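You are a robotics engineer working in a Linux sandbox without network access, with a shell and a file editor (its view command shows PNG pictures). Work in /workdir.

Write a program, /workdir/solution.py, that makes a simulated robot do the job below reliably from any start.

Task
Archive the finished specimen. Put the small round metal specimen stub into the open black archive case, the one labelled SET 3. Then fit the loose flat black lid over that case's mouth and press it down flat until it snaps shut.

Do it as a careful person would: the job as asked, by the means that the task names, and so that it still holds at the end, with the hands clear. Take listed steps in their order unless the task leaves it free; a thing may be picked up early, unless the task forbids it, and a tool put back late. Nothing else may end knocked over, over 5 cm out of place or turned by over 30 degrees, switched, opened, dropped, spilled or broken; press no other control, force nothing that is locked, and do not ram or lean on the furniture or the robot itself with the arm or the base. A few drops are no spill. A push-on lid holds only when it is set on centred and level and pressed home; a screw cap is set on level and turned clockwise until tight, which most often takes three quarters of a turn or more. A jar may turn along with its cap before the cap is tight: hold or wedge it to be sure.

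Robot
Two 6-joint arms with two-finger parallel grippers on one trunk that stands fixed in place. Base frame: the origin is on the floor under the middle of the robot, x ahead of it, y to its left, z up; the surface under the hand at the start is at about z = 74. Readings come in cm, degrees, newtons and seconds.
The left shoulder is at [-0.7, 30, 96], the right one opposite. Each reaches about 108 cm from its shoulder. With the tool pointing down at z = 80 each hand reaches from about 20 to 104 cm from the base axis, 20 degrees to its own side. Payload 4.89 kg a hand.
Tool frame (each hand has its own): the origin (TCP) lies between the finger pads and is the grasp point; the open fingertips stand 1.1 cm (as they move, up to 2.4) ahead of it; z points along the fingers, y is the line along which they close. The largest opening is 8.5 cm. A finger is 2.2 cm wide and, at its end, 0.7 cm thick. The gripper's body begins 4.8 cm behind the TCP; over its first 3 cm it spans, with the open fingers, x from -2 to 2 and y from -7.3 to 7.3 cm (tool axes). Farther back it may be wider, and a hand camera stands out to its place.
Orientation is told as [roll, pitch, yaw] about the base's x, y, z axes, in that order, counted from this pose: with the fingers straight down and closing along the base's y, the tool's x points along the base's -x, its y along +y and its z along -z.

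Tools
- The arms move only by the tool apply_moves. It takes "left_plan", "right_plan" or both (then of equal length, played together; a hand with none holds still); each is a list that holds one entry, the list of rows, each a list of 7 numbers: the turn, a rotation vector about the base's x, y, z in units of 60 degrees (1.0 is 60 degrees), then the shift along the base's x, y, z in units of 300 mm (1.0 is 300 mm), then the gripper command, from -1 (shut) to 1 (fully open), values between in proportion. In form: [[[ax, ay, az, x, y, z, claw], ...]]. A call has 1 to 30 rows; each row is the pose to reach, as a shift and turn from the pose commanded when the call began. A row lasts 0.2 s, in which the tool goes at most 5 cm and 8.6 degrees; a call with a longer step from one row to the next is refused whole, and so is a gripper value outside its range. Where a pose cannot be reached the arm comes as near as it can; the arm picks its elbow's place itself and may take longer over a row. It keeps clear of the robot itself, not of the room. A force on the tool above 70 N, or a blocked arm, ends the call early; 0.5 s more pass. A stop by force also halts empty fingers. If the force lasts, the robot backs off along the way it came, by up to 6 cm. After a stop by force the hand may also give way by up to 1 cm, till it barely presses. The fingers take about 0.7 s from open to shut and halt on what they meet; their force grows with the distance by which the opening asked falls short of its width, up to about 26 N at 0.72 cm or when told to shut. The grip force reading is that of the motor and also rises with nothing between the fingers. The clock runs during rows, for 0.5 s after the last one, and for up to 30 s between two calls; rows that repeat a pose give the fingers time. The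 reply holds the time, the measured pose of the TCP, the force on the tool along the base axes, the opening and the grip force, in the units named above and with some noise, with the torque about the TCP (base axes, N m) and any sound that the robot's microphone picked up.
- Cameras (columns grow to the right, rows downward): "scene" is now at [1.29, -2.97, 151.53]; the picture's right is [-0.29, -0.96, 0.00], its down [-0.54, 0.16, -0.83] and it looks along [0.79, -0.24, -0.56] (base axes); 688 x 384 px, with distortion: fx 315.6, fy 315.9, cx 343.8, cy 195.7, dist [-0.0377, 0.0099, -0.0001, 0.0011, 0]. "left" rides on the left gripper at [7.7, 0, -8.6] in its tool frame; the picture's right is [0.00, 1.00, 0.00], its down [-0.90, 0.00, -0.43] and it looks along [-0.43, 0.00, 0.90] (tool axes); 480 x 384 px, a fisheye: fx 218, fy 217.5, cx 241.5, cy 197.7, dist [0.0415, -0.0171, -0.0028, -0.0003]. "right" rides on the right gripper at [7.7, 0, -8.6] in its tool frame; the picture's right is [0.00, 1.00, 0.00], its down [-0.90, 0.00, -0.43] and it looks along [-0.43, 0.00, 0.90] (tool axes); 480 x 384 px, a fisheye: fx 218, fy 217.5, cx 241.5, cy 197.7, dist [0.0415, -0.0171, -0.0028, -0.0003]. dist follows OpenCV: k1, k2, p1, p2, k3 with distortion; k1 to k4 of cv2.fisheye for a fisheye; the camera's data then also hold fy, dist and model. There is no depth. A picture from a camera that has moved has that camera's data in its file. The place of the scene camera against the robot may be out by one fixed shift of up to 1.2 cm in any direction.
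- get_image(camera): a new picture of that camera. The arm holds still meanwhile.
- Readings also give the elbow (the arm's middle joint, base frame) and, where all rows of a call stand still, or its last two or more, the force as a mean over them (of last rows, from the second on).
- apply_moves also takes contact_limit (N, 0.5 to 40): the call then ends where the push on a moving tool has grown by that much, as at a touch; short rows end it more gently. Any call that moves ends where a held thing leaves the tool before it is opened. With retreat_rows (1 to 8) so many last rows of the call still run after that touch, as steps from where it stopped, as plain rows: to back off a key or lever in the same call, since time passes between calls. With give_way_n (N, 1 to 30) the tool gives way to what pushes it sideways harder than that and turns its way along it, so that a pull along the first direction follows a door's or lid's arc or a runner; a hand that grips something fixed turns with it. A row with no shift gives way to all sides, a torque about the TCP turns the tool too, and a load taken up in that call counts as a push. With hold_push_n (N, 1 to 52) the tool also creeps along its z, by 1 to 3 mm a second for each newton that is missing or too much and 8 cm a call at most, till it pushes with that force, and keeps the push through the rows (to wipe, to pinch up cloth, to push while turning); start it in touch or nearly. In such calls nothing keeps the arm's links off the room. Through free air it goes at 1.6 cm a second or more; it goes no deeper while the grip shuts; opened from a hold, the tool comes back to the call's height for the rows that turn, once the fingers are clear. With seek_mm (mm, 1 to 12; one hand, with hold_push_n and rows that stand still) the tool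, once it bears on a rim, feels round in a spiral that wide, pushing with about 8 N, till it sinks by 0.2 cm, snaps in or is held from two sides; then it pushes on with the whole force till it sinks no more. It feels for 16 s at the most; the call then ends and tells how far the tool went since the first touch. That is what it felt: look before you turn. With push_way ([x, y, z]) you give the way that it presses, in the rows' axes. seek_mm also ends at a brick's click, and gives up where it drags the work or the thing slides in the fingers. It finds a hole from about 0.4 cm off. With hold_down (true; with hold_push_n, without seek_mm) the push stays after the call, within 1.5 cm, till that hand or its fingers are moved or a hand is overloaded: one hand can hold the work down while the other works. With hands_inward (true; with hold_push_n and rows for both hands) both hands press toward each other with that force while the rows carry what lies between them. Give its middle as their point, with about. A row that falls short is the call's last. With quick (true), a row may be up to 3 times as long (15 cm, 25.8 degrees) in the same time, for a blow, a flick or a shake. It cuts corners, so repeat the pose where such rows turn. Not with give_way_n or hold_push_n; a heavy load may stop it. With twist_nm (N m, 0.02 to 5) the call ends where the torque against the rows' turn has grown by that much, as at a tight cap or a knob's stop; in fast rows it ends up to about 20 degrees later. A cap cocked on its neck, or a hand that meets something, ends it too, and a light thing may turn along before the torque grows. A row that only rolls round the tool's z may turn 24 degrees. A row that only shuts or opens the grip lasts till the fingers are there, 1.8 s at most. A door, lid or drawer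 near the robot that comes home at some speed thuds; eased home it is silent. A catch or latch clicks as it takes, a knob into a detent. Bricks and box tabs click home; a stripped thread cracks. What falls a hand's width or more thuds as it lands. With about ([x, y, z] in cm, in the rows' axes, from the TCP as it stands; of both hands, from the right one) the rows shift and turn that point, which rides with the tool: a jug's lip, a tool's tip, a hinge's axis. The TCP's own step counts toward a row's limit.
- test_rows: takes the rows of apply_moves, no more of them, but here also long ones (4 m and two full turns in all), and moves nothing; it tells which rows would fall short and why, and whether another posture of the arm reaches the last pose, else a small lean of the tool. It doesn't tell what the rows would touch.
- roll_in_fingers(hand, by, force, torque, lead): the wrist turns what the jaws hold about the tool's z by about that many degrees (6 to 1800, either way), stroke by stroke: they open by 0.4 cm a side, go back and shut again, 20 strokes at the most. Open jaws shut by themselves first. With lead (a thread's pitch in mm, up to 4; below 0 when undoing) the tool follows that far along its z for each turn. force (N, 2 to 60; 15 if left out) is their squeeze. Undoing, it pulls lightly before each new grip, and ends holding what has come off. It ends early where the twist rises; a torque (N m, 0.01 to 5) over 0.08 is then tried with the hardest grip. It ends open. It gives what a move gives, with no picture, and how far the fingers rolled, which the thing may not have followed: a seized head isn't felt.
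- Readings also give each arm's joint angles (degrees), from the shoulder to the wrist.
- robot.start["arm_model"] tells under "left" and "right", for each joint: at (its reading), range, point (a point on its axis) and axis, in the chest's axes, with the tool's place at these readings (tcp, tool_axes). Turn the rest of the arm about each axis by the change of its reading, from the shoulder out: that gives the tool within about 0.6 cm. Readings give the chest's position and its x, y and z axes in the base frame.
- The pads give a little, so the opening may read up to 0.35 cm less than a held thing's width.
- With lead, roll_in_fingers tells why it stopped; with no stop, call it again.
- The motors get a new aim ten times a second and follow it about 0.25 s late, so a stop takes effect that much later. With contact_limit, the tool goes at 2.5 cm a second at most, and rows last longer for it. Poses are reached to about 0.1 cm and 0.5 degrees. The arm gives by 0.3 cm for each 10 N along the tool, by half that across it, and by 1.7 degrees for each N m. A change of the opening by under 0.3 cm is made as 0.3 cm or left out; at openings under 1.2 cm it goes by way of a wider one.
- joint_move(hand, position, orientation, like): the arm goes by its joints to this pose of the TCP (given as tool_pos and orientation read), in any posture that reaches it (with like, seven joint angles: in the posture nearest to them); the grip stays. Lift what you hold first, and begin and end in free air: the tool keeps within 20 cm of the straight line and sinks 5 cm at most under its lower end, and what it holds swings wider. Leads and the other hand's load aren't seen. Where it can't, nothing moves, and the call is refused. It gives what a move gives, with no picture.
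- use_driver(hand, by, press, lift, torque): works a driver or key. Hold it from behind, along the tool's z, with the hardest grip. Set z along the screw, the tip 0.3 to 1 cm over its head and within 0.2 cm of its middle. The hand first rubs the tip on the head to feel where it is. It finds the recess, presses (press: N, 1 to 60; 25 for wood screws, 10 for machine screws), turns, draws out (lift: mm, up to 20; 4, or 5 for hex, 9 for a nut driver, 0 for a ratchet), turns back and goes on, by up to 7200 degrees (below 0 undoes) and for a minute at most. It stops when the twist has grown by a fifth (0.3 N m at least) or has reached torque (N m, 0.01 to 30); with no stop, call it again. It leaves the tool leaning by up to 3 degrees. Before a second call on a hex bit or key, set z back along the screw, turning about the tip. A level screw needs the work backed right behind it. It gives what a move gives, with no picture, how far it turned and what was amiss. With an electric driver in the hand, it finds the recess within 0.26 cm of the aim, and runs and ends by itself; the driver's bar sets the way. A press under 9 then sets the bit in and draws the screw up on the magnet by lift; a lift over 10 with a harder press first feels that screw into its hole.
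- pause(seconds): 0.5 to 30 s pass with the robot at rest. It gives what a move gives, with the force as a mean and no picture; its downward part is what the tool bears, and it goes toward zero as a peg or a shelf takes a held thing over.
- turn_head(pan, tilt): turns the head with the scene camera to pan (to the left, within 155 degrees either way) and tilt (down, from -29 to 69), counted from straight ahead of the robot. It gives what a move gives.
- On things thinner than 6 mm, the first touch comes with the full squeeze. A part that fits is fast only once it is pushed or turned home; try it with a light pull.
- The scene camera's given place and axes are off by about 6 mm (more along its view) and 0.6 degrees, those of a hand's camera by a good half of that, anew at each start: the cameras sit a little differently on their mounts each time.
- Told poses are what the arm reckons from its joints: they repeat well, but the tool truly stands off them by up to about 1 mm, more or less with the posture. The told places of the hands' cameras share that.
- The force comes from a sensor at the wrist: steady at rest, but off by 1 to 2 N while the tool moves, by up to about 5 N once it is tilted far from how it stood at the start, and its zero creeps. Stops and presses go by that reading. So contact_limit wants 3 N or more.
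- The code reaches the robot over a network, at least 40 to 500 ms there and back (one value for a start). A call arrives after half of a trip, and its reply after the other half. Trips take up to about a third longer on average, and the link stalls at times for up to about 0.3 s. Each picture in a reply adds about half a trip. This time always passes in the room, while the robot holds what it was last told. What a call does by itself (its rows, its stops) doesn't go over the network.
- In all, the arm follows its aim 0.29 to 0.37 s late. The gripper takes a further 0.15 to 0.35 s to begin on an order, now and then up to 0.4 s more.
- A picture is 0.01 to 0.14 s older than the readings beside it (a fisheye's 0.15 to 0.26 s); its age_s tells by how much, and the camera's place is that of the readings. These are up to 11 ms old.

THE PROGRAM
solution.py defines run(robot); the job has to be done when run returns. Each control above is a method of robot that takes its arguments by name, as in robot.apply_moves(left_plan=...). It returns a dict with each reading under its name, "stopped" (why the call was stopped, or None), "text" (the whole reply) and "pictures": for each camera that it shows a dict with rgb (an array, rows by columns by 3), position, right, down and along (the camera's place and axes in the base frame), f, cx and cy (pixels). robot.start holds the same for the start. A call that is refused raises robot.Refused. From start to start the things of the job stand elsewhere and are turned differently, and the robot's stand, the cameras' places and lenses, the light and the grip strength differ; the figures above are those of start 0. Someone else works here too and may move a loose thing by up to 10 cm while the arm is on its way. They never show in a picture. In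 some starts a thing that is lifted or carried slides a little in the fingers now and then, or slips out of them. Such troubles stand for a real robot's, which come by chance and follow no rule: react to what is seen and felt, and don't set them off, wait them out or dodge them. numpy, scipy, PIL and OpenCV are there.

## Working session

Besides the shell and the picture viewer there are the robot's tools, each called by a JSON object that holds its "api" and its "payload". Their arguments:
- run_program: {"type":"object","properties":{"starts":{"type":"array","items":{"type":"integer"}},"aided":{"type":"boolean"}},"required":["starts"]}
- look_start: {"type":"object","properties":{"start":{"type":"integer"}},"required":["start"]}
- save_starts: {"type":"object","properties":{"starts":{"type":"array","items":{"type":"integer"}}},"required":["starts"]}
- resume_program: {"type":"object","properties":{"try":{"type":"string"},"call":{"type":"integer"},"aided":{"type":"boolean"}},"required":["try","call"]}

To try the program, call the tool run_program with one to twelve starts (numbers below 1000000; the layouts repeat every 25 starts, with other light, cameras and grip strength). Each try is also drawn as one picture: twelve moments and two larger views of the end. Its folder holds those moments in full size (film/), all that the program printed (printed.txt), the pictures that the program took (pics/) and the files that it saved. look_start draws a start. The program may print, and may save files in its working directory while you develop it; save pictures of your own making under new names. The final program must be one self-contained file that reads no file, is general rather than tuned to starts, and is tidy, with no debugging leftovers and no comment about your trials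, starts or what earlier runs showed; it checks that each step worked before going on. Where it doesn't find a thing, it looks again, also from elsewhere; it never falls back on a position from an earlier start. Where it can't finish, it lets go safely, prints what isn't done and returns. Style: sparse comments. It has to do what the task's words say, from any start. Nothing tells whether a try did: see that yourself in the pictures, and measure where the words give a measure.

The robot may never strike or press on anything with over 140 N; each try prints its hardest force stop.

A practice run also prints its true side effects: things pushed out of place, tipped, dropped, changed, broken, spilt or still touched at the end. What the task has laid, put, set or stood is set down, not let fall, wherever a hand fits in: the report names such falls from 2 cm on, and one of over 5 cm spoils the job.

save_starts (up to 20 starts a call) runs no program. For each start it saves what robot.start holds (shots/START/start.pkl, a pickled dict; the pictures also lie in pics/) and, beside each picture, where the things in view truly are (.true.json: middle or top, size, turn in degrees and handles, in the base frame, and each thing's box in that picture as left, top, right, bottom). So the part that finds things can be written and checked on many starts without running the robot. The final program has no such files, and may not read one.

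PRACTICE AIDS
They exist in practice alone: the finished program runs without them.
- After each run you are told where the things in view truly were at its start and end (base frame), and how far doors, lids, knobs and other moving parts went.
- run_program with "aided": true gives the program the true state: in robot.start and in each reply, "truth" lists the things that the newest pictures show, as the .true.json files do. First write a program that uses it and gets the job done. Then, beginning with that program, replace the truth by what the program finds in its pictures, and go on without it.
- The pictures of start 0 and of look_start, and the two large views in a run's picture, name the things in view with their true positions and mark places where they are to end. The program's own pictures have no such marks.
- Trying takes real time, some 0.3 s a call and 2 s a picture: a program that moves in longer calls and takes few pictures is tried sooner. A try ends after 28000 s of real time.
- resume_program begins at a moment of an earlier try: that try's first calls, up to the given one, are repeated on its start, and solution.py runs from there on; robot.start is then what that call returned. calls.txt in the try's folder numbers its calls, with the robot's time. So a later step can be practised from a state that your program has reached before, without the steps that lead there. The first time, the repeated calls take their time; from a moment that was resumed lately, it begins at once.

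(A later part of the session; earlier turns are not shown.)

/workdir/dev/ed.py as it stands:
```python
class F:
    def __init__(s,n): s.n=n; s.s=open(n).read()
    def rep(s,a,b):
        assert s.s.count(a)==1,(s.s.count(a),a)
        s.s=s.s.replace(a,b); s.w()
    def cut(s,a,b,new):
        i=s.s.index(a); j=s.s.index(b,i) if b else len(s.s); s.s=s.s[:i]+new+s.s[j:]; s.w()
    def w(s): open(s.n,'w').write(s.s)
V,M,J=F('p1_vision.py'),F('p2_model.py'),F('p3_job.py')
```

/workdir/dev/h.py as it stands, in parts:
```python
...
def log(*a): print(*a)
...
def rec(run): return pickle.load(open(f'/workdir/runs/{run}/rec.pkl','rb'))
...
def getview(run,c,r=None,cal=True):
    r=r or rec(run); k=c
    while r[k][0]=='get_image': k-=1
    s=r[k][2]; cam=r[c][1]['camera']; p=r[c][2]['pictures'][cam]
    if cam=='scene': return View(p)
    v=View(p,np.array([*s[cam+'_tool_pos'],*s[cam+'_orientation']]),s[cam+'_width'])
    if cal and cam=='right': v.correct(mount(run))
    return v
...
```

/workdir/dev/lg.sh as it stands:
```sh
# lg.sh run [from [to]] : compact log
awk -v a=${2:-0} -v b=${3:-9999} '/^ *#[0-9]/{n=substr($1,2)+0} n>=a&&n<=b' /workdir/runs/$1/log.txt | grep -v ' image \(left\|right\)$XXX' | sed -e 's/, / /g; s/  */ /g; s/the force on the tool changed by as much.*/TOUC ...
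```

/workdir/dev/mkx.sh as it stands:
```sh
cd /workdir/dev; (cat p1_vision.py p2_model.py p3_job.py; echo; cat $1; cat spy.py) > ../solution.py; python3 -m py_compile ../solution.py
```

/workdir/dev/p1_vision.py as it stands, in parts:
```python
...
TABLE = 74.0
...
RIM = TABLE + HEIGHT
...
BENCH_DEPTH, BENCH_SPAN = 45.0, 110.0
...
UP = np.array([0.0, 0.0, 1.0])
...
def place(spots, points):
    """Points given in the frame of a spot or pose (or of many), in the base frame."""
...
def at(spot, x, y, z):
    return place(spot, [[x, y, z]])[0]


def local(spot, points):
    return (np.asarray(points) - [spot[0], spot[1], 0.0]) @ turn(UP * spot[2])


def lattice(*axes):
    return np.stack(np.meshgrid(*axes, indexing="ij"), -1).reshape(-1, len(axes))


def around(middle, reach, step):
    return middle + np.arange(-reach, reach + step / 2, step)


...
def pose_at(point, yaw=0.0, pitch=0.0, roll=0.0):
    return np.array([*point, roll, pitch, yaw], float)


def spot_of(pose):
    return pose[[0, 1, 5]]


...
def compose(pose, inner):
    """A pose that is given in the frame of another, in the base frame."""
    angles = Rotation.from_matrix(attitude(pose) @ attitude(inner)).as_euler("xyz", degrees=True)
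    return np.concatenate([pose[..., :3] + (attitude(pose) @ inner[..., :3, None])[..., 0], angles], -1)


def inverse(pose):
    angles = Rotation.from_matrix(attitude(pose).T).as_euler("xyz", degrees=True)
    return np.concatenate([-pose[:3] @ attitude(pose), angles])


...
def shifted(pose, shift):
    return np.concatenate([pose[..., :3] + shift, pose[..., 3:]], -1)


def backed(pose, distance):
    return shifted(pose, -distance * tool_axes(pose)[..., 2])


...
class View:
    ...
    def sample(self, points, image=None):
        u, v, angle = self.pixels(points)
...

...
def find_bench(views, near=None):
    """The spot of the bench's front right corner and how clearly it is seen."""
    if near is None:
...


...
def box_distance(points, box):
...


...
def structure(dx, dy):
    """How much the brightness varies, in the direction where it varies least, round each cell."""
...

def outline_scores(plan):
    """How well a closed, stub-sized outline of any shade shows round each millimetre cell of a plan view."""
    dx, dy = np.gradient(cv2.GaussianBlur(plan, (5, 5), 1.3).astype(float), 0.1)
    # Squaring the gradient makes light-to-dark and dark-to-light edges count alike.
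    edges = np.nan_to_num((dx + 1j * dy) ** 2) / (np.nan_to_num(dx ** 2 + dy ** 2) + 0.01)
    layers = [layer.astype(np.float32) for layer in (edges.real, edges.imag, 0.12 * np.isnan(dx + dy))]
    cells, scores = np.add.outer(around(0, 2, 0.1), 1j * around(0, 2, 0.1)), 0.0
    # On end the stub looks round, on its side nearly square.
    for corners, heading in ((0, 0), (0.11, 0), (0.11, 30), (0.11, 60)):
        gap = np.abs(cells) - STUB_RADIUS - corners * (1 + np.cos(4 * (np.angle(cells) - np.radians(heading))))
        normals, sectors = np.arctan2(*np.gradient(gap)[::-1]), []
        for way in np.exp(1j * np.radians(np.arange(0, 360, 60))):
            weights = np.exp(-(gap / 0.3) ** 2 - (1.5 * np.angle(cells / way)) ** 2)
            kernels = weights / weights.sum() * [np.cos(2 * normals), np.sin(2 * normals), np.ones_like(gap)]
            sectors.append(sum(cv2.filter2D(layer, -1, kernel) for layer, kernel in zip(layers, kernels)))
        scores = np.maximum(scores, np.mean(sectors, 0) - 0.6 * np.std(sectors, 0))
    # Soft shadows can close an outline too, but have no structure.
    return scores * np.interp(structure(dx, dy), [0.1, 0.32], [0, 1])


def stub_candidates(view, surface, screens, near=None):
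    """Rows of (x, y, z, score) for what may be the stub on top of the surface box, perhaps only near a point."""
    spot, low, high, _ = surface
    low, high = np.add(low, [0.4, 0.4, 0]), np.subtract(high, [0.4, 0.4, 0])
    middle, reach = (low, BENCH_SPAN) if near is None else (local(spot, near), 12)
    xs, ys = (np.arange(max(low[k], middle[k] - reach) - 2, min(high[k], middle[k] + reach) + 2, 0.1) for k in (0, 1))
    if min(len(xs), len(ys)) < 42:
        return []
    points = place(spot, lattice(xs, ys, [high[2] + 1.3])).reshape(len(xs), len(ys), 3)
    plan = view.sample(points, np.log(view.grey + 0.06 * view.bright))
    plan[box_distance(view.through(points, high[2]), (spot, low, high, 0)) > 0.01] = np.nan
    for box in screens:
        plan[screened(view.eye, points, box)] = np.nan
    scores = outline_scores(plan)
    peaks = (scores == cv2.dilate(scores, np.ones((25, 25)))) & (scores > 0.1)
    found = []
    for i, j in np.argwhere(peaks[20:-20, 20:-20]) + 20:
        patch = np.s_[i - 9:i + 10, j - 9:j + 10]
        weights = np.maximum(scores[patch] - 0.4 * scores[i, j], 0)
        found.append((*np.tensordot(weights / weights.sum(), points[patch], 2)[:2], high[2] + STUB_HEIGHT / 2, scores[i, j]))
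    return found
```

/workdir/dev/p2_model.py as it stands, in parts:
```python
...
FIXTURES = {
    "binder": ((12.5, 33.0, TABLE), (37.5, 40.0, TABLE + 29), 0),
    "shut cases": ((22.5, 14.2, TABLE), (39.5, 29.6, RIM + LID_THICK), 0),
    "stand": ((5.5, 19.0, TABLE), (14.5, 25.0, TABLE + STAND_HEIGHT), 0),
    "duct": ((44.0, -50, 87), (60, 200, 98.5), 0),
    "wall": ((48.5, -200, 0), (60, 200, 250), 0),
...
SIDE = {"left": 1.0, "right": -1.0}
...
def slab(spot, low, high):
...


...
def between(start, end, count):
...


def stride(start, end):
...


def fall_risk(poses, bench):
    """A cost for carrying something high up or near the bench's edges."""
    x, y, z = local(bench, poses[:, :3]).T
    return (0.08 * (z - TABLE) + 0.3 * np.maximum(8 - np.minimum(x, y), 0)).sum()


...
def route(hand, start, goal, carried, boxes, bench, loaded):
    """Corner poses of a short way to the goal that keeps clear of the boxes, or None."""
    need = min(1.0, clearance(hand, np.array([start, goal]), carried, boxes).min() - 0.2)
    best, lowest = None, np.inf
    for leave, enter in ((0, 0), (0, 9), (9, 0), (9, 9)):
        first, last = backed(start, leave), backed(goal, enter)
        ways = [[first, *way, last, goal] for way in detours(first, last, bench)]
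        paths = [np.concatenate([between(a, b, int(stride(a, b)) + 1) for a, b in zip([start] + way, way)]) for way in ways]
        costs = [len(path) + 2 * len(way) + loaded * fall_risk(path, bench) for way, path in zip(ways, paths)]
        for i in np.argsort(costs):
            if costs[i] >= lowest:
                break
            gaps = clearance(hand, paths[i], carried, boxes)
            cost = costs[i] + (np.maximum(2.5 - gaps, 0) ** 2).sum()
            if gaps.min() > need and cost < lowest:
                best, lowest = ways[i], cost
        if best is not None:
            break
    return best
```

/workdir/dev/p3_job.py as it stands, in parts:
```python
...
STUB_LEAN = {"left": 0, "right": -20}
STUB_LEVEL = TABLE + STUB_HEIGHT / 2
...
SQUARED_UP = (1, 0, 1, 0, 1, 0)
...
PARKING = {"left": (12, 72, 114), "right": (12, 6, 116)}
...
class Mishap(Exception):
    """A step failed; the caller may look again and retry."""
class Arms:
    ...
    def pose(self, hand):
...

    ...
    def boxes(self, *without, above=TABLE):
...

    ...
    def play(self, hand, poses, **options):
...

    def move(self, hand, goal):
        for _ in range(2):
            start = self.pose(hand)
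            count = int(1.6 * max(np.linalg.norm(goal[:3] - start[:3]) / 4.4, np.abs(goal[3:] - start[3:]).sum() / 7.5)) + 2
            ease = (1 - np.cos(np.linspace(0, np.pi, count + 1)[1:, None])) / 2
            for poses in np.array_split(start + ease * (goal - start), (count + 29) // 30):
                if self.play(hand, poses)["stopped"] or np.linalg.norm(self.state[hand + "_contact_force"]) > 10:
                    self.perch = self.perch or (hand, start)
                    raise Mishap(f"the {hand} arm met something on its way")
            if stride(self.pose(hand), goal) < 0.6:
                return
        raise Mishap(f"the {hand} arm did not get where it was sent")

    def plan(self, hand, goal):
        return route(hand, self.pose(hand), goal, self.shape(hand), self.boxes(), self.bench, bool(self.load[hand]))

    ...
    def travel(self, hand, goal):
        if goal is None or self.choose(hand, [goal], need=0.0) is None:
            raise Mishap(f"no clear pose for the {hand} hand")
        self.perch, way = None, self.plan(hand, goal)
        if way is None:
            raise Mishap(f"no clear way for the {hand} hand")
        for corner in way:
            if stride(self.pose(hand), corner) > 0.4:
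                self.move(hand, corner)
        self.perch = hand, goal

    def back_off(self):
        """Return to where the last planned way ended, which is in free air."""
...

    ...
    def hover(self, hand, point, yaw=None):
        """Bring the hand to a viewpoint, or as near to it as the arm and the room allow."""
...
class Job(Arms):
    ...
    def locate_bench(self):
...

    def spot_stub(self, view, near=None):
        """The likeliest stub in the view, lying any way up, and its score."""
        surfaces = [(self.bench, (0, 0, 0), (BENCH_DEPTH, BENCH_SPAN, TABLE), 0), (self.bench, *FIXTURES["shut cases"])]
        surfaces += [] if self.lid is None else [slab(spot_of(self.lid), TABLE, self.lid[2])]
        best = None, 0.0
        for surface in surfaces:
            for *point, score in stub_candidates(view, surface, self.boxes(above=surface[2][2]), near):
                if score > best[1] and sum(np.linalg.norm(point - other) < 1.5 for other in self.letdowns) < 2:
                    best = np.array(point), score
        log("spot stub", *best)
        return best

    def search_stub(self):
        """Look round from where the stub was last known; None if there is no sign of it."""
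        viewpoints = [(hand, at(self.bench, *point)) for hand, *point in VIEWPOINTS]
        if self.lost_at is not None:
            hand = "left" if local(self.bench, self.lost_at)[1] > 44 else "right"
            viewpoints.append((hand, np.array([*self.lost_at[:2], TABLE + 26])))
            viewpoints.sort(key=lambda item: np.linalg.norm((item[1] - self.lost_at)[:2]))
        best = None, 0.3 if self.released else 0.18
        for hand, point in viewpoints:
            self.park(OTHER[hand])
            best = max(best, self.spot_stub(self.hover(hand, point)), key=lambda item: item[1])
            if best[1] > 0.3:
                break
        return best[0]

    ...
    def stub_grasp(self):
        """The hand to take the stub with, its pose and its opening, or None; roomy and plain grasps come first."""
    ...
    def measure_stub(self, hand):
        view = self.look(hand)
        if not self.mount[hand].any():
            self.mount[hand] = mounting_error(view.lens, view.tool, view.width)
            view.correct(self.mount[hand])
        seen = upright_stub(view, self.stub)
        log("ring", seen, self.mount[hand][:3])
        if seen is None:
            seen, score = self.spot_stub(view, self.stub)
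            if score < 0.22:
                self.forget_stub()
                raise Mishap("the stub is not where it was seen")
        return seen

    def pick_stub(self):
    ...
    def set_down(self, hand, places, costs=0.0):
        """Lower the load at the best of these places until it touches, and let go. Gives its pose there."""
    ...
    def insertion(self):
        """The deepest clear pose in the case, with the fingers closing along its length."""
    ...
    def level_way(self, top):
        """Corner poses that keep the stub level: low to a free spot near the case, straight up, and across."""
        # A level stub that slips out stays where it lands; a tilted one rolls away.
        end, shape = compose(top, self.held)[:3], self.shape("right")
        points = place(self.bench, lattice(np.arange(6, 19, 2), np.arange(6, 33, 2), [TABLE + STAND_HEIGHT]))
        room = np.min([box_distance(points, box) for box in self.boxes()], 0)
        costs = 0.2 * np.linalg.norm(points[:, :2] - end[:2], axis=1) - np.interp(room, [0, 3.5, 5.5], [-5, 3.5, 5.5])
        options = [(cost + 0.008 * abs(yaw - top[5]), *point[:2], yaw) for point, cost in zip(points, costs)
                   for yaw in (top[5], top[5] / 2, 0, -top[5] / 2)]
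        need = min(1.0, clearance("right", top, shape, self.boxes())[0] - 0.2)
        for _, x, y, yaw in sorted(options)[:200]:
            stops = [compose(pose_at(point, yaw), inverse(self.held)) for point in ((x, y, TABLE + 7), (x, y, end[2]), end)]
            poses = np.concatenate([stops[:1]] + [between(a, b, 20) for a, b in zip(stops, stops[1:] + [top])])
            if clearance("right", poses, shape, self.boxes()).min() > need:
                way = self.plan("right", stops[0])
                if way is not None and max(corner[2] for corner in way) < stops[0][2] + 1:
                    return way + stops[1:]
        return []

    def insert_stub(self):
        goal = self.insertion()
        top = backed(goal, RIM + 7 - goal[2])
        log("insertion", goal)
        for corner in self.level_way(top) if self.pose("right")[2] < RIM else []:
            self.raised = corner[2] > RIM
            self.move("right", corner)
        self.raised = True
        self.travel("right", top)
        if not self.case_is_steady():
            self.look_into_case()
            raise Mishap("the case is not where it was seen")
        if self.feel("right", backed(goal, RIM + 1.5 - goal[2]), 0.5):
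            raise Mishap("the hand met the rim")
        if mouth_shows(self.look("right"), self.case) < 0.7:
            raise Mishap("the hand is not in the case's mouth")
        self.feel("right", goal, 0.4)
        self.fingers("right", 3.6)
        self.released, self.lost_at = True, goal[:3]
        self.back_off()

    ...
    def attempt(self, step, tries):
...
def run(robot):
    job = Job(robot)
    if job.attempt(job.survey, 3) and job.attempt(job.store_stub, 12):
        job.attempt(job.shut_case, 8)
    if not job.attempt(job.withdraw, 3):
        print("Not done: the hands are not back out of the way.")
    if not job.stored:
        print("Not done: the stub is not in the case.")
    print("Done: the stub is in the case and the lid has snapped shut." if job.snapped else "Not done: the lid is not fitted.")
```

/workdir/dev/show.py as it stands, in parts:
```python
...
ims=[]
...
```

```bash
cd /workdir/dev; cat > e28.py <<'E'
from ed import *
M.rep('''                best, lowest = ways[i], cost
        if best is not None:
            break
    return best
''','''                best, lowest = ways[i], cost
        if best is not None:
            return [corner for corner, before in zip(best, [start] + best) if stride(before, corner) > 0.4]
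    return None
''')
J.rep('''            if stride(self.pose(hand), corner) > 0.4:
                self.move(hand, corner)
''','''            self.move(hand, corner)
''')
J.rep('max(corner[2] for corner in way) < stops[0][2] + 1','all(corner[2] < stops[0][2] + 1 for corner in way)')
E
python3 e28.py
cat > x8.py <<'E'
def run(robot):
    J = Job(robot)
    J.bench=J.locate_bench() and J.bench
    J.move("left",shifted(J.pose("left"),UP*(120-J.pose("left")[2])))
    def tr():
        g = robot.get_image(camera="left")
        L = [t for t in g["truth"] if t["name"].endswith("stub")]
        return L[0] if L else None
    for n, lean in enumerate([0,-20,0,-20,0,-20,0,-20]):
        STUB_LEAN["left"]=lean
        globals()['PLAIN_GRASPS']=([lean],[0],[0])
        try:
            J.back_off()
            J.hover("left", at(J.bench, 24, 64, 108))
            t = tr()
            if t is None or t["centre"][2]<74.5: print("gone",t and t["centre"]); return
            J.stub = np.array([*t["centre"][:2], STUB_LEVEL]); J.letdowns = []
            J.pick_stub()
            if not J.load["left"]: print("not left"); continue
            p = J.pose("left"); t0=J.state["time_s"]
            goal = pose_at(at(J.bench, 22, 68, p[2]), p[5], p[4])
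            try:
                J.travel("left", goal)
                for k in range(14):
                    J.move("left",shifted(goal,UP*(20 if k%2==0 else 12)))
                print(lean,"no slip"); J.set_down("left",[pose_at(at(J.bench,22,68,STUB_LEVEL),p[5])])
            except Mishap as e:
                if 'slipped' not in str(e): raise
                q=J.lost_at; robot.pause(seconds=2)
                J.perch=None; J.hover("left", at(J.bench, 24, 64, 112)); b = tr()
                print(f"lean {p[4]:.0f} yaw {p[5]:.0f} tilt0 {t['tilt']} t {J.state['time_s']-t0:.0f} h {q[2]-74.9:.0f} ->", b and (np.array(b["centre"]) - [q[0],q[1],74.9]), b and b["tilt"])
        except Mishap as e: print(e)
def _d(self,thing,before,after): self.lost_at=compose(after,self.held)[:3]
Job.dropped = _d
E
sh mkx.sh x8.py
```

```text
(no output)
```

{"api": "run_program", "payload": {"starts": [2,13,10,5], "aided": true}}

```text
start 2: the program ran to its end; ended at 302 s after 203 calls; force stops 0; side effects: none; picture: runs/036_start2/film.png
truly, at the start (base frame, cm): specimen stub middle [95.6, 33.3, 74.9], turned 17.0 degrees; slide archive case middle [77.8, -25.1, 83.2], turned 81.0 degrees; sputter coater lid middle [72.8, -59.5, 115.4], turned to -0.0 degrees (shut 0.0, open 88.0); sputter coater power switch middle [54.3, -50.0, 88.5], turned to -0.0 degrees (shut 0.0, open 36.0); slide archive case lid middle [85.0, -14.2, 92.7], turned -90.0 degrees
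truly, at the end (base frame, cm): specimen stub middle [75.2, 36.9, 74.9], turned -63.0 degrees; slide archive case middle [77.8, -25.1, 83.2], turned 81.0 degrees; slide archive case lid middle [85.0, -14.2, 92.7], turned -90.0 degrees; sputter coater lid middle [72.8, -59.5, 115.4], turned to -0.0 degrees (shut 0.0, open 88.0); ring binder middle [79.0, 4.5, 88.5], turned -90.0 degrees; slide archive case lid middle [85.0, -6.0, 92.7], turned -90.0 degrees; sputter coater power switch middle [54.3, -50.0, 88.5], turned to -0.0 degrees (shut 0.0, open 36.0); printed sheet middle [69.1, 32.3, 74.0], its own corners [[60.0, 17.2, 74.1], [81.4, 19.7, 74.0], [78.2, 47.4, 74.0], [56.7, 44.9, 74.0]], 100% lying open; slide archive case middle [85.0, -14.2, 83.2], turned -90.0 degrees; slide archive case lid middle [64.0, -10.0, 77.8], turned -90.0 degrees; slide archive case middle [85.0, -6.0, 83.2], turned -90.0 degrees; filament box middle [64.0, -10.0, 75.7], turned 0.0 degrees
truly, parts that move: sputter coater lid turns from 0 (shut) to 88 (open) degrees: -0 at the start, -0 to -0 on the way, -0 at the end; sputter coater power switch turns from 0 (shut) to 36 (open) degrees: -0 at the start, -0 to -0 on the way, -0 at the end; plastic tower top drawer slides from 0 (shut) to 260 (open) mm: 0 at the start, 0 to 0 on the way, 0 at the end
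0 no slip
-20 no slip
lean 0 yaw -0 tilt0 0 t 17 h 22 -> [-0.01 -1.43  0.  ] 0
lean -20 yaw -0 tilt0 0 t 18 h 22 -> [-0.49 -2.76  0.  ] 0
lean -0 yaw 0 tilt0 0 t 12 h 21 -> [-0.34 -0.74  0.  ] 0
lean -20 yaw 0 tilt0 0 t 30 h 22 -> [1.09 1.77 0.  ] 0
lean 0 yaw -0 tilt0 0 t 18 h 22 -> [0.38 0.77 0.  ] 0
lean -20 yaw 0 tilt0 0 t 20 h 14 -> [-1.53  1.69  0.  ] 0

start 13: the program ran to its end; ended at 251 s after 166 calls; force stops 0; side effects: none; picture: runs/036_start13/film.png
truly, at the start (base frame, cm): specimen stub middle [86.3, 38.3, 74.9], turned -180.0 degrees; slide archive case middle [54.0, -25.2, 83.2], turned 74.0 degrees; sputter coater lid middle [62.8, -59.5, 115.4], turned to -0.0 degrees (shut 0.0, open 88.0); sputter coater power switch middle [44.3, -50.0, 88.5], turned to -0.0 degrees (shut 0.0, open 36.0); ring binder middle [69.0, 4.5, 88.5], turned -90.0 degrees; sputter coater timer knob middle [44.7, -62.0, 88.0], turned to 0.0 degrees (shut 0.0, open 180.0); slide archive case lid middle [75.0, -14.2, 92.7], turned -90.0 degrees; slide archive case lid middle [75.0, -6.0, 92.7], turned -90.0 degrees; sputter coater pump button middle [36.7, -53.0, 80.7], slid to -0.0 (shut 0.0, open 0.3)
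truly, at the end (base frame, cm): specimen stub middle [66.9, 35.6, 74.9], turned -170.0 degrees; slide archive case middle [54.0, -25.2, 83.2], turned 74.0 degrees; slide archive case lid middle [75.0, -14.2, 92.7], turned -90.0 degrees; sputter coater lid middle [62.8, -59.5, 115.4], turned to -0.0 degrees (shut 0.0, open 88.0); ring binder middle [69.0, 4.5, 88.5], turned -90.0 degrees; slide archive case lid middle [75.0, -6.0, 92.7], turned -90.0 degrees; sputter coater power switch middle [44.3, -50.0, 88.5], turned to -0.0 degrees (shut 0.0, open 36.0); printed sheet middle [59.0, 32.1, 74.0], its own corners [[49.8, 17.0, 74.1], [71.3, 19.5, 74.0], [68.1, 47.2, 74.0], [46.7, 44.7, 74.0]], 100% lying open; slide archive case middle [75.0, -14.2, 83.2], turned -90.0 degrees; slide archive case lid middle [54.0, -10.0, 77.8], turned -90.0 degrees; filament box middle [54.0, -10.0, 75.7], turned 0.0 degrees; slide archive case middle [75.0, -6.0, 83.2], turned -90.0 degrees
truly, parts that move: sputter coater lid turns from 0 (shut) to 88 (open) degrees: -0 at the start, -0 to -0 on the way, -0 at the end; sputter coater power switch turns from 0 (shut) to 36 (open) degrees: -0 at the start, -0 to -0 on the way, -0 at the end; sputter coater timer knob turns from 0 (shut) to 180 (open) degrees: 0 at the start, 0 to 0 on the way, 0 at the end; sputter coater pump button slides from 0 (shut) to 3 (open) mm: -0 at the start, -0 to -0 on the way, -0 at the end; plastic tower top drawer slides from 0 (shut) to 260 (open) mm: 0 at the start, 0 to 0 on the way, 0 at the end
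the left hand missed the stub
lean -20 yaw 0 tilt0 0 t 13 h 21 -> [0.59 1.39 0.  ] 0
lean 0 yaw -0 tilt0 0 t 12 h 17 -> [-0.19  1.07  0.  ] 0
lean -20 yaw 0 tilt0 0 t 12 h 21 -> [0.68 1.18 0.  ] 0
lean 0 yaw 0 tilt0 0 t 34 h 13 -> [0.01 0.81 0.  ] 0
lean -20 yaw 0 tilt0 0 t 19 h 22 -> [0.23 0.04 0.  ] 0
lean 0 yaw 0 tilt0 0 t 18 h 13 -> [0.05 3.01 0.  ] 0
lean -20 yaw -0 tilt0 0 t 18 h 13 -> [ 0.37 -0.14  0.  ] 0

start 10: the program ran to its end; ended at 149 s after 95 calls; force stops 1, the hardest at 92 N; side effects: manual tipped; manual was pushed out of place; picture: runs/036_start10/film.png
truly, at the start (base frame, cm): specimen stub middle [74.6, 8.6, 74.9], turned -20.0 degrees; slide archive case middle [79.4, -34.6, 83.2], turned 88.0 degrees; sputter coater power switch middle [54.3, -55.0, 88.5], turned to -0.0 degrees (shut 0.0, open 36.0); sputter coater lid middle [72.8, -64.5, 115.4], turned to -0.0 degrees (shut 0.0, open 88.0); sputter coater pump button middle [46.7, -58.0, 80.7], slid to -0.0 (shut 0.0, open 0.3); sputter coater timer knob middle [54.7, -67.0, 88.0], turned to 0.0 degrees (shut 0.0, open 180.0)
truly, at the end (base frame, cm): specimen stub middle [74.5, 31.6, 74.9], turned 179.0 degrees; slide archive case middle [79.4, -34.6, 83.2], turned 88.0 degrees; printed sheet middle [68.9, 27.0, 74.0], its own corners [[59.6, 12.0, 74.1], [81.1, 14.2, 74.0], [78.3, 42.0, 74.0], [56.8, 39.8, 74.0]], 100% lying open; ring binder middle [92.5, 27.4, 77.5], turned 0.0 degrees; slide archive case lid middle [85.0, -19.2, 92.7], turned -90.0 degrees; sputter coater lid middle [72.8, -64.5, 115.4], turned to -0.0 degrees (shut 0.0, open 88.0); slide archive case lid middle [85.0, -11.0, 92.7], turned -90.0 degrees; long carton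 middle [68.5, 16.0, 50.5], turned -90.0 degrees; plastic tower top drawer middle [75.7, 16.0, 49.6], slid to 0.0 (shut 0.0, open 26.0); slide archive case middle [85.0, -19.2, 83.2], turned -90.0 degrees; sputter coater power switch middle [54.3, -55.0, 88.5], turned to -0.0 degrees (shut 0.0, open 36.0); slide archive case lid middle [64.0, -15.0, 77.8], turned -90.0 degrees; slide archive case middle [85.0, -11.0, 83.2], turned -90.0 degrees; filament box middle [64.0, -15.0, 75.7], turned 0.0 degrees
truly, parts that move: sputter coater power switch turns from 0 (shut) to 36 (open) degrees: -0 at the start, -0 to -0 on the way, -0 at the end; sputter coater lid turns from 0 (shut) to 88 (open) degrees: -0 at the start, -0 to -0 on the way, -0 at the end; sputter coater pump button slides from 0 (shut) to 3 (open) mm: -0 at the start, -0 to -0 on the way, -0 at the end; sputter coater timer knob turns from 0 (shut) to 180 (open) degrees: 0 at the start, 0 to 0 on the way, 0 at the end; plastic tower top drawer slides from 0 (shut) to 260 (open) mm: 0 at the start, 0 to 0 on the way, 0 at the end
the left hand missed the stub
a finger met something beside the stub
the left arm met something on its way
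the stub slipped out of the left hand
the left arm met something on its way
lean -20 yaw -0 tilt0 0 t 12 h 16 -> [-4.08  0.26  0.  ] 180
the left arm met something on its way
the stub is not where it was seen

start 5: the program ran to its end; ended at 171 s after 102 calls; force stops 0; side effects: none; picture: runs/036_start5/film.png
truly, at the start (base frame, cm): specimen stub middle [67.7, 17.4, 74.9], turned -62.0 degrees; slide archive case middle [82.4, -24.1, 83.2], turned 84.0 degrees; sputter coater lid middle [67.8, -54.5, 115.4], turned to -0.0 degrees (shut 0.0, open 88.0); sputter coater power switch middle [49.3, -45.0, 88.5], turned to -0.0 degrees (shut 0.0, open 36.0); ring binder middle [74.0, 9.5, 88.5], turned -90.0 degrees; slide archive case lid middle [80.0, -1.0, 92.7], turned -90.0 degrees; sputter coater timer knob middle [49.7, -57.0, 88.0], turned to 0.0 degrees (shut 0.0, open 180.0); sputter coater pump button middle [41.8, -48.0, 80.7], slid to -0.0 (shut 0.0, open 0.3); slide archive case lid middle [80.0, -9.2, 92.7], turned -90.0 degrees; slide archive case lid middle [59.0, -5.0, 77.8], turned -90.0 degrees
truly, at the end (base frame, cm): specimen stub middle [66.4, 43.8, 74.9], turned -179.0 degrees; slide archive case middle [82.4, -24.1, 83.2], turned 84.0 degrees; printed sheet middle [64.0, 37.0, 74.0], its own corners [[54.7, 22.0, 74.1], [76.2, 24.3, 74.0], [73.3, 52.0, 74.0], [51.8, 49.8, 74.0]], 100% lying open; slide archive case lid middle [80.0, -9.2, 92.7], turned -90.0 degrees; sputter coater lid middle [67.8, -54.5, 115.4], turned to -0.0 degrees (shut 0.0, open 88.0); ring binder middle [74.0, 9.5, 88.5], turned -90.0 degrees; slide archive case lid middle [80.0, -1.0, 92.7], turned -90.0 degrees; long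 carton middle [63.5, 26.0, 50.5], turned -90.0 degrees; plastic tower top drawer middle [70.7, 26.0, 49.6], slid to 0.0 (shut 0.0, open 26.0); sputter coater power switch middle [49.3, -45.0, 88.5], turned to -0.0 degrees (shut 0.0, open 36.0); slide archive case middle [80.0, -9.2, 83.2], turned -90.0 degrees; slide archive case lid middle [59.0, -5.0, 77.8], turned -90.0 degrees; filament box middle [59.0, -5.0, 75.7], turned 0.0 degrees; slide archive case middle [80.0, -1.0, 83.2], turned -90.0 degrees
truly, parts that move: sputter coater lid turns from 0 (shut) to 88 (open) degrees: -0 at the start, -0 to -0 on the way, -0 at the end; sputter coater power switch turns from 0 (shut) to 36 (open) degrees: -0 at the start, -0 to -0 on the way, -0 at the end; sputter coater timer knob turns from 0 (shut) to 180 (open) degrees: 0 at the start, 0 to 0 on the way, 0 at the end; sputter coater pump button slides from 0 (shut) to 3 (open) mm: -0 at the start, -0 to -0 on the way, -0 at the end; plastic tower top drawer slides from 0 (shut) to 260 (open) mm: 0 at the start, 0 to 0 on the way, 0 at the end
0 no slip
lean -20 yaw 0 tilt0 0 t 24 h 21 -> [-5.26  3.34  0.  ] 180
the stub is not where it was seen
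the stub is not where it was seen
the stub is not where it was seen
the stub is not where it was seen
the stub is not where it was seen
the stub is not where it was seen
```

```bash
cd /workdir/dev; sh lg.sh 036_start10 0 24 | grep -v image | cut -c1-150; python3 - <<'E'
from h import *
r=rec('036_start10'); 
vs=[getview('036_start10',c,r,False) for c in (1,2,3)]
print(find_bench(vs))
E
grep -B1 -A1 '^ring' /workdir/runs/036_start5/log.txt | tail -16
```

```text
 #4 t2.0 l [46.43 9.55 119.99] [0.0 0.0 0.0] w8.53 g0.1 F[0.0 -0.1 -0.1] 
 #5 t5.9 l [80.09 27.35 107.95] [0.1 -0.1 0.9] w8.53 g0.0 F[-1.0 0.0 0.3] 
 #8 t9.3 r [69.27 -30.75 116.01] [-0.1 0.3 1.0] w8.53 g0.1 F[-0.2 -0.1 -0.2] 
 #9 t10.9 l [80.08 27.35 107.96] [0.1 -0.1 1.0] w4.44 g0.0 F[-1.0 -0.1 0.1] 
 #10 t15.4 l [73.34 10.77 82.47] [-0.1 -19.7 -60.1] w4.44 g0.1 F[-0.6 -0.7 0.1] 
ring [74.49 8.68 74.9 ] [-0.06 0.27 -0.05]
 #12 t16.7 l [73.64 10.19 80.12] [0.2 -20.1 -60.1] w4.44 g0.0 F[-0.6 -0.3 0.0] 
 #13 t19.3 l [74.27 9.08 76.75] [-0.2 -20.2 -59.6] w4.44 g0.1 F[-0.7 -0.4 -0.2] CL 
 #14 t21.0 l [74.27 9.09 76.75] [-0.1 -20.2 -59.6] w0.0 g35.4 F[-0.7 -0.5 -0.1] 
 #15 t22.7 l [74.27 9.09 76.75] [-0.1 -20.2 -59.6] w4.35 g0.0 F[-0.4 -0.5 -0.1] 
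 #16 t24.1 l [73.32 10.77 82.36] [-0.4 -20.0 -60.0] w4.35 g0.0 F[-0.3 -0.5 -0.7] 
 #17 t28.6 l [80.11 27.38 108.02] [0.3 0.1 1.0] w4.35 g0.0 F[-0.5 -0.3 -0.4] 
 #18 t30.3 l [80.14 27.45 107.98] [0.3 0.1 1.0] w8.47 g0.1 F[-0.5 -0.6 -0.3] 
 #21 t32.6 l [67.91 35.14 114.08] [0.2 0.0 1.0] w8.47 g0.0 F[-0.5 -0.4 0.2] 
 #22 t34.2 r [69.25 -30.77 116.02] [-0.1 0.2 1.0] w5.25 g0.1 F[0.1 -0.2 -0.2] 
 #23 t36.7 r [65.1 -26.98 115.98] [0.0 -20.1 -14.9] w5.25 g0.1 F[0.3 0.9 0.5] 
 #24 t41.2 r [64.17 8.62 82.4] [0.0 -20.1 -14.8] w5.25 g0.1 F[0.0 0.5 0.6] 
(array([ 57.35, -37.06,   1.11]), np.float64(0.1941542662680149))
--
   #81 image left
ring None [ 0.04  0.52 -0.14]
spot stub [62.55 49.11 74.9 ] 0.17
--
   #88 image left
ring None [ 0.04  0.52 -0.14]
spot stub [58.7  48.81 74.9 ] 0.14
--
   #95 image left
ring None [ 0.04  0.52 -0.14]
spot stub [62.53 49.11 74.9 ] 0.16
--
   #102 image left
ring None [ 0.04  0.52 -0.14]
spot stub [66.28 43.68 74.9 ] 0.15
```

```bash
cd /workdir/dev; grep image /workdir/runs/036_start5/log.txt | tail -12 | tr '\n' ' '; python3 show.py 036_start5:81,99,102
```

```text
   #77 image left    #78 image left    #81 image left    #84 image left    #85 image left    #88 image left    #91 image left    #92 image left    #95 image left    #98 image left    #99 image left    #102 image left 
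```

View /workdir/pics/o.png

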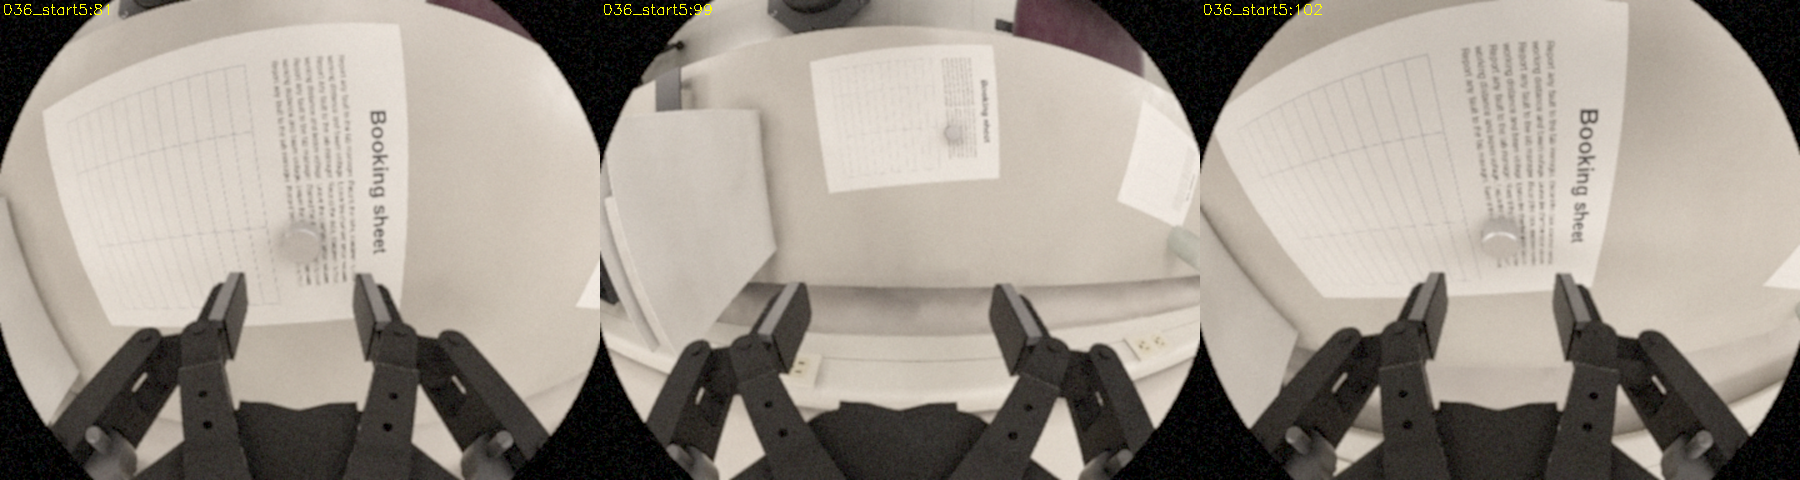

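```bash
cd /workdir/dev; grep -n 'lean' /workdir/runs/036_start10/printed.txt; grep -A1 -B1 '^ring' /workdir/runs/036_start10/log.txt | tail -5; cat > t41.py <<'E'
from h import *
ims=[]
for run,cs,p in (('036_start5',(77,81,88,95,99,102),(66.4,43.8)),('036_start10',(88,92,95),(74.5,31.6)),('024_start10',(82,),(61,7)),('031_start22',(35,38),(64,-24))):
    r=rec(run)
    for c in cs:
        if r[c][0]!='get_image': continue
        v=getview(run,c,r); xs,ys=around(p[0],5,0.1),around(p[1],5,0.1)
        P=lattice(xs,ys,[75.3]).reshape(101,101,3); plan=v.sample(P,np.log(v.grey+0.06*v.bright))
        dx,dy=np.gradient(cv2.GaussianBlur(plan,(5,5),1.3).astype(float),0.1); st=structure(dx,dy)
        s=outline_scores(plan); raw=s/np.maximum(np.interp(st,[.1,.32],[0,1]),1e-3)
        i,j=np.unravel_index(raw[38:63,38:63].argmax(),(25,25)); i+=38;j+=38
        f=np.nan_to_num(plan,nan=np.nanmedian(plan)); dog=cv2.GaussianBlur(f,(0,0),25)-cv2.GaussianBlur(f,(0,0),9)
        print(run,c,'d',round(np.linalg.norm(v.eye-P[50,50])),'off',(i-50)/10,(j-50)/10,'raw %.2f st %.2f dog %.3f'%(raw[i,j],st[i,j],dog[i,j]))
        ims.append(cv2.resize(np.nan_to_num(((plan-np.nanmedian(plan))*300+150).clip(0,255)).astype(np.uint8),(202,202)))
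while len(ims)%6: ims.append(0*ims[0])
cv2.imwrite('/workdir/pics/o.png',np.vstack([np.hstack(ims[i:i+6]) for i in range(0,len(ims),6)]))
E
python3 t41.py
```

```text
6:lean -20 yaw -0 tilt0 0 t 12 h 16 -> [-4.08  0.26  0.  ] 180
spot stub [81.76 31.52 74.9 ] 0.48
--
   #95 image left
ring None [-0.06  0.27 -0.05]
spot stub [81.94 34.56 74.9 ] 0.16
036_start5 77 d 42 off 0.6 0.1 raw 0.20 st 0.10 dog 0.133
036_start5 81 d 18 off -0.3 -0.3 raw 0.30 st 0.13 dog 0.124
036_start5 88 d 18 off -0.4 -0.3 raw 0.26 st 0.14 dog 0.104
036_start5 95 d 18 off -0.3 -0.3 raw 0.22 st 0.12 dog 0.127
036_start5 99 d 42 off 0.6 0.1 raw 0.29 st 0.11 dog 0.135
036_start5 102 d 18 off -0.3 -0.3 raw 0.26 st 0.22 dog 0.093
036_start10 92 d 42 off -0.4 -0.2 raw 0.42 st 0.11 dog 0.102
036_start10 95 d 18 off -0.2 0.0 raw 0.25 st 0.15 dog 0.036
024_start10 82 d 17 off -0.3 -0.3 raw 0.44 st 0.26 dog 0.097
031_start22 35 d 34 off 0.2 -0.2 raw 0.46 st 0.32 dog 0.126
031_start22 38 d 18 off -0.4 0.0 raw 0.40 st 0.26 dog 0.028
```

View /workdir/pics/o.png

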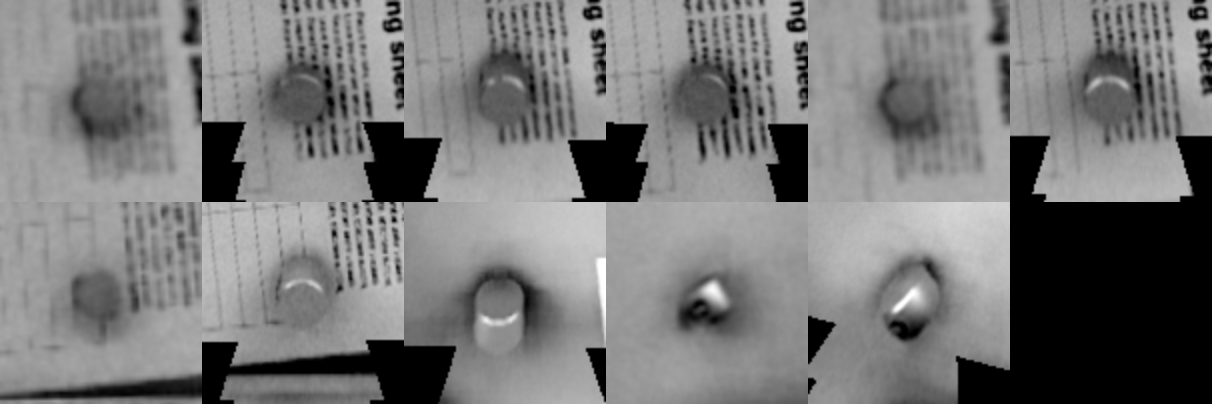

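```bash
cd /workdir/dev; cat > e29.py <<'E'
from ed import *
V.rep('def outline_scores(plan):','def outline_scores(plan, room):')
V.rep('''    # Soft shadows can close an outline too, but have no structure.
    return scores * np.interp(structure(dx, dy), [0.1, 0.32], [0, 1])''','''    # Soft shadows beside things can close an outline too, but have little structure.
    return scores * np.interp(structure(dx, dy) * np.interp(room, [1, 5], [1, 3]), [0.1, 0.32], [0, 1])''')
V.rep('''    scores = outline_scores(plan)
''','''    scores = outline_scores(plan, np.min([box_distance(points + 2 * UP, box) for box in screens], 0))
''')
J.cut('    def spot_stub(self','    def search_stub','''    def spot_stub(self, view, expected=None, reach=BENCH_SPAN):
        """The likeliest stub in the view, lying any way up, and its score, which is raised near the expected place."""
        surfaces = [(self.bench, (0, 0, 0), (BENCH_DEPTH, BENCH_SPAN, TABLE), 0), (self.bench, *FIXTURES["shut cases"])]
        surfaces += [] if self.lid is None else [slab(spot_of(self.lid), TABLE, self.lid[2])]
        best = None, 0.0
        for surface in surfaces:
            for *point, score in stub_candidates(view, surface, self.boxes(above=surface[2][2]), expected, reach):
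                if expected is not None:
                    score *= np.interp(np.linalg.norm((point - expected)[:2]), [5, 10], [1.3, 1])
                if score > best[1] and sum(np.linalg.norm(point - other) < 1.5 for other in self.letdowns) < 2:
                    best = np.array(point), score
        log("spot stub", *best)
        return best

''')
V.rep('''def stub_candidates(view, surface, screens, near=None):
    """Rows of (x, y, z, score) for what may be the stub on top of the surface box, perhaps only near a point."""''','''def stub_candidates(view, surface, screens, near, reach):
    """Rows of (x, y, z, score) for what may be the stub on top of the surface box, within reach of a point."""''')
V.rep('middle, reach = (low, BENCH_SPAN) if near is None else (local(spot, near), 12)','middle = low if near is None else local(spot, near)')
J.rep('self.spot_stub(self.hover(hand, point))','self.spot_stub(self.hover(hand, point), self.lost_at)')
J.rep('self.spot_stub(view, self.stub)\n            if score < 0.22','self.spot_stub(view, self.stub, 12)\n            if score < 0.23')
J.rep('best = None, 0.3 if self.released else 0.18','best = None, 0.35 if self.released else 0.19')
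J.rep('''            if best[1] > 0.3:
                break''','''            if best[1] > 0.35:
                break''')
J.cut('    def move(self, hand, goal):','    def plan(self','''    def move(self, hand, *corners):
        """Go through the corner poses in straight lines, easing off at each."""
        for way in (corners, corners[-1:]):
            start = self.pose(hand)
            rows = np.concatenate([eased(a, b) for a, b in zip((start, *way), way)])
            for poses in np.array_split(rows, (len(rows) + 29) // 30):
                start = self.pose(hand)
                if self.play(hand, poses)["stopped"] or np.linalg.norm(self.state[hand + "_contact_force"]) > 10:
                    self.perch = self.perch or (hand, start)
                    raise Mishap(f"the {hand} arm met something on its way")
            if stride(self.pose(hand), corners[-1]) < 0.6:
                return
        raise Mishap(f"the {hand} arm did not get where it was sent")

''')
M.rep('''def fall_risk''','''def eased(start, end):
    count = int(1.6 * max(np.linalg.norm(end[:3] - start[:3]) / 4.4, np.abs(end[3:] - start[3:]).sum() / 7.5)) + 2
    return start + (1 - np.cos(between(0, np.pi, count))) / 2 * (end - start)


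def fall_risk''')
J.rep('''        for corner in self.level_way(top) if self.pose("right")[2] < RIM else []:
            self.raised = corner[2] > RIM
            self.move("right", corner)
        self.raised = True
''','''        low, high = self.level_way(top)
        for corner in low:
            self.move("right", corner)
        self.raised = True
        if high:
            self.move("right", *high)
''')
J.rep('return way + stops[1:]\n        return []','return way, stops[1:]\n        return [], []')
J.rep('''"""Corner poses that keep the stub level: low to a free spot near the case, straight up, and across."""''','''"""Corner poses that keep the stub level: those low to a free spot near the case, and those up and across."""''')
J.rep('''        end, shape = compose(top, self.held)[:3], self.shape("right")
''','''        if self.pose("right")[2] > RIM:
            return [], []
        end, shape = compose(top, self.held)[:3], self.shape("right")
''')
J.rep('0.008 * abs(yaw - top[5])','0.015 * abs(yaw - top[5])')
J.rep('job.attempt(job.store_stub, 12)','job.attempt(job.store_stub, 16)')
E
python3 e29.py
cat > t42.py <<'E'
from h import *
import sys
def log(*a): pass
LAY=pickle.load(open('layouts.pkl','rb'))
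class R: start={}
def setpose(J,h,p,w): J.state[h+'_tool_pos'],J.state[h+'_orientation'],J.state[h+'_width']=p[:3],p[3:],w
STUB_LEAN['right']=float(sys.argv[1]); x,y=map(float,sys.argv[2:4])
for k in range(25):
    b,c,s=LAY[k]
    J=Job(R); J.state={}; J.bench=b; J.case=c; J.lid=pose_at(at(b,10,22,78.1),0); J.stub=at(b,x,y,74.9)
    for h in SIDE: setpose(J,h,pose_at(at(b,*PARKING[h]),0),8.5)
    hand,g,o=J.stub_grasp()
    J.held=compose(inverse(g),pose_at(J.stub,g[5]))*SQUARED_UP; J.load[hand]='stub'; setpose(J,hand,shifted(g,1.5*UP),2.45)
    goal=J.insertion(); top=backed(goal,RIM+7-goal[2]); lo,hi=J.level_way(top)
    print(k,hand[0],g[4:],' '.join('(%.0f,%.0f,%.0f)'%(*local(b,p[:3])[:2],p[5]) for p in lo+hi[1:]),flush=True)
E
(python3 t42.py 0 7 45 > a.txt & python3 t42.py -20 8 45 >b.txt; wait); paste a.txt b.txt | column -t -s$'\t'
```

```text
bash: column: command not found
```

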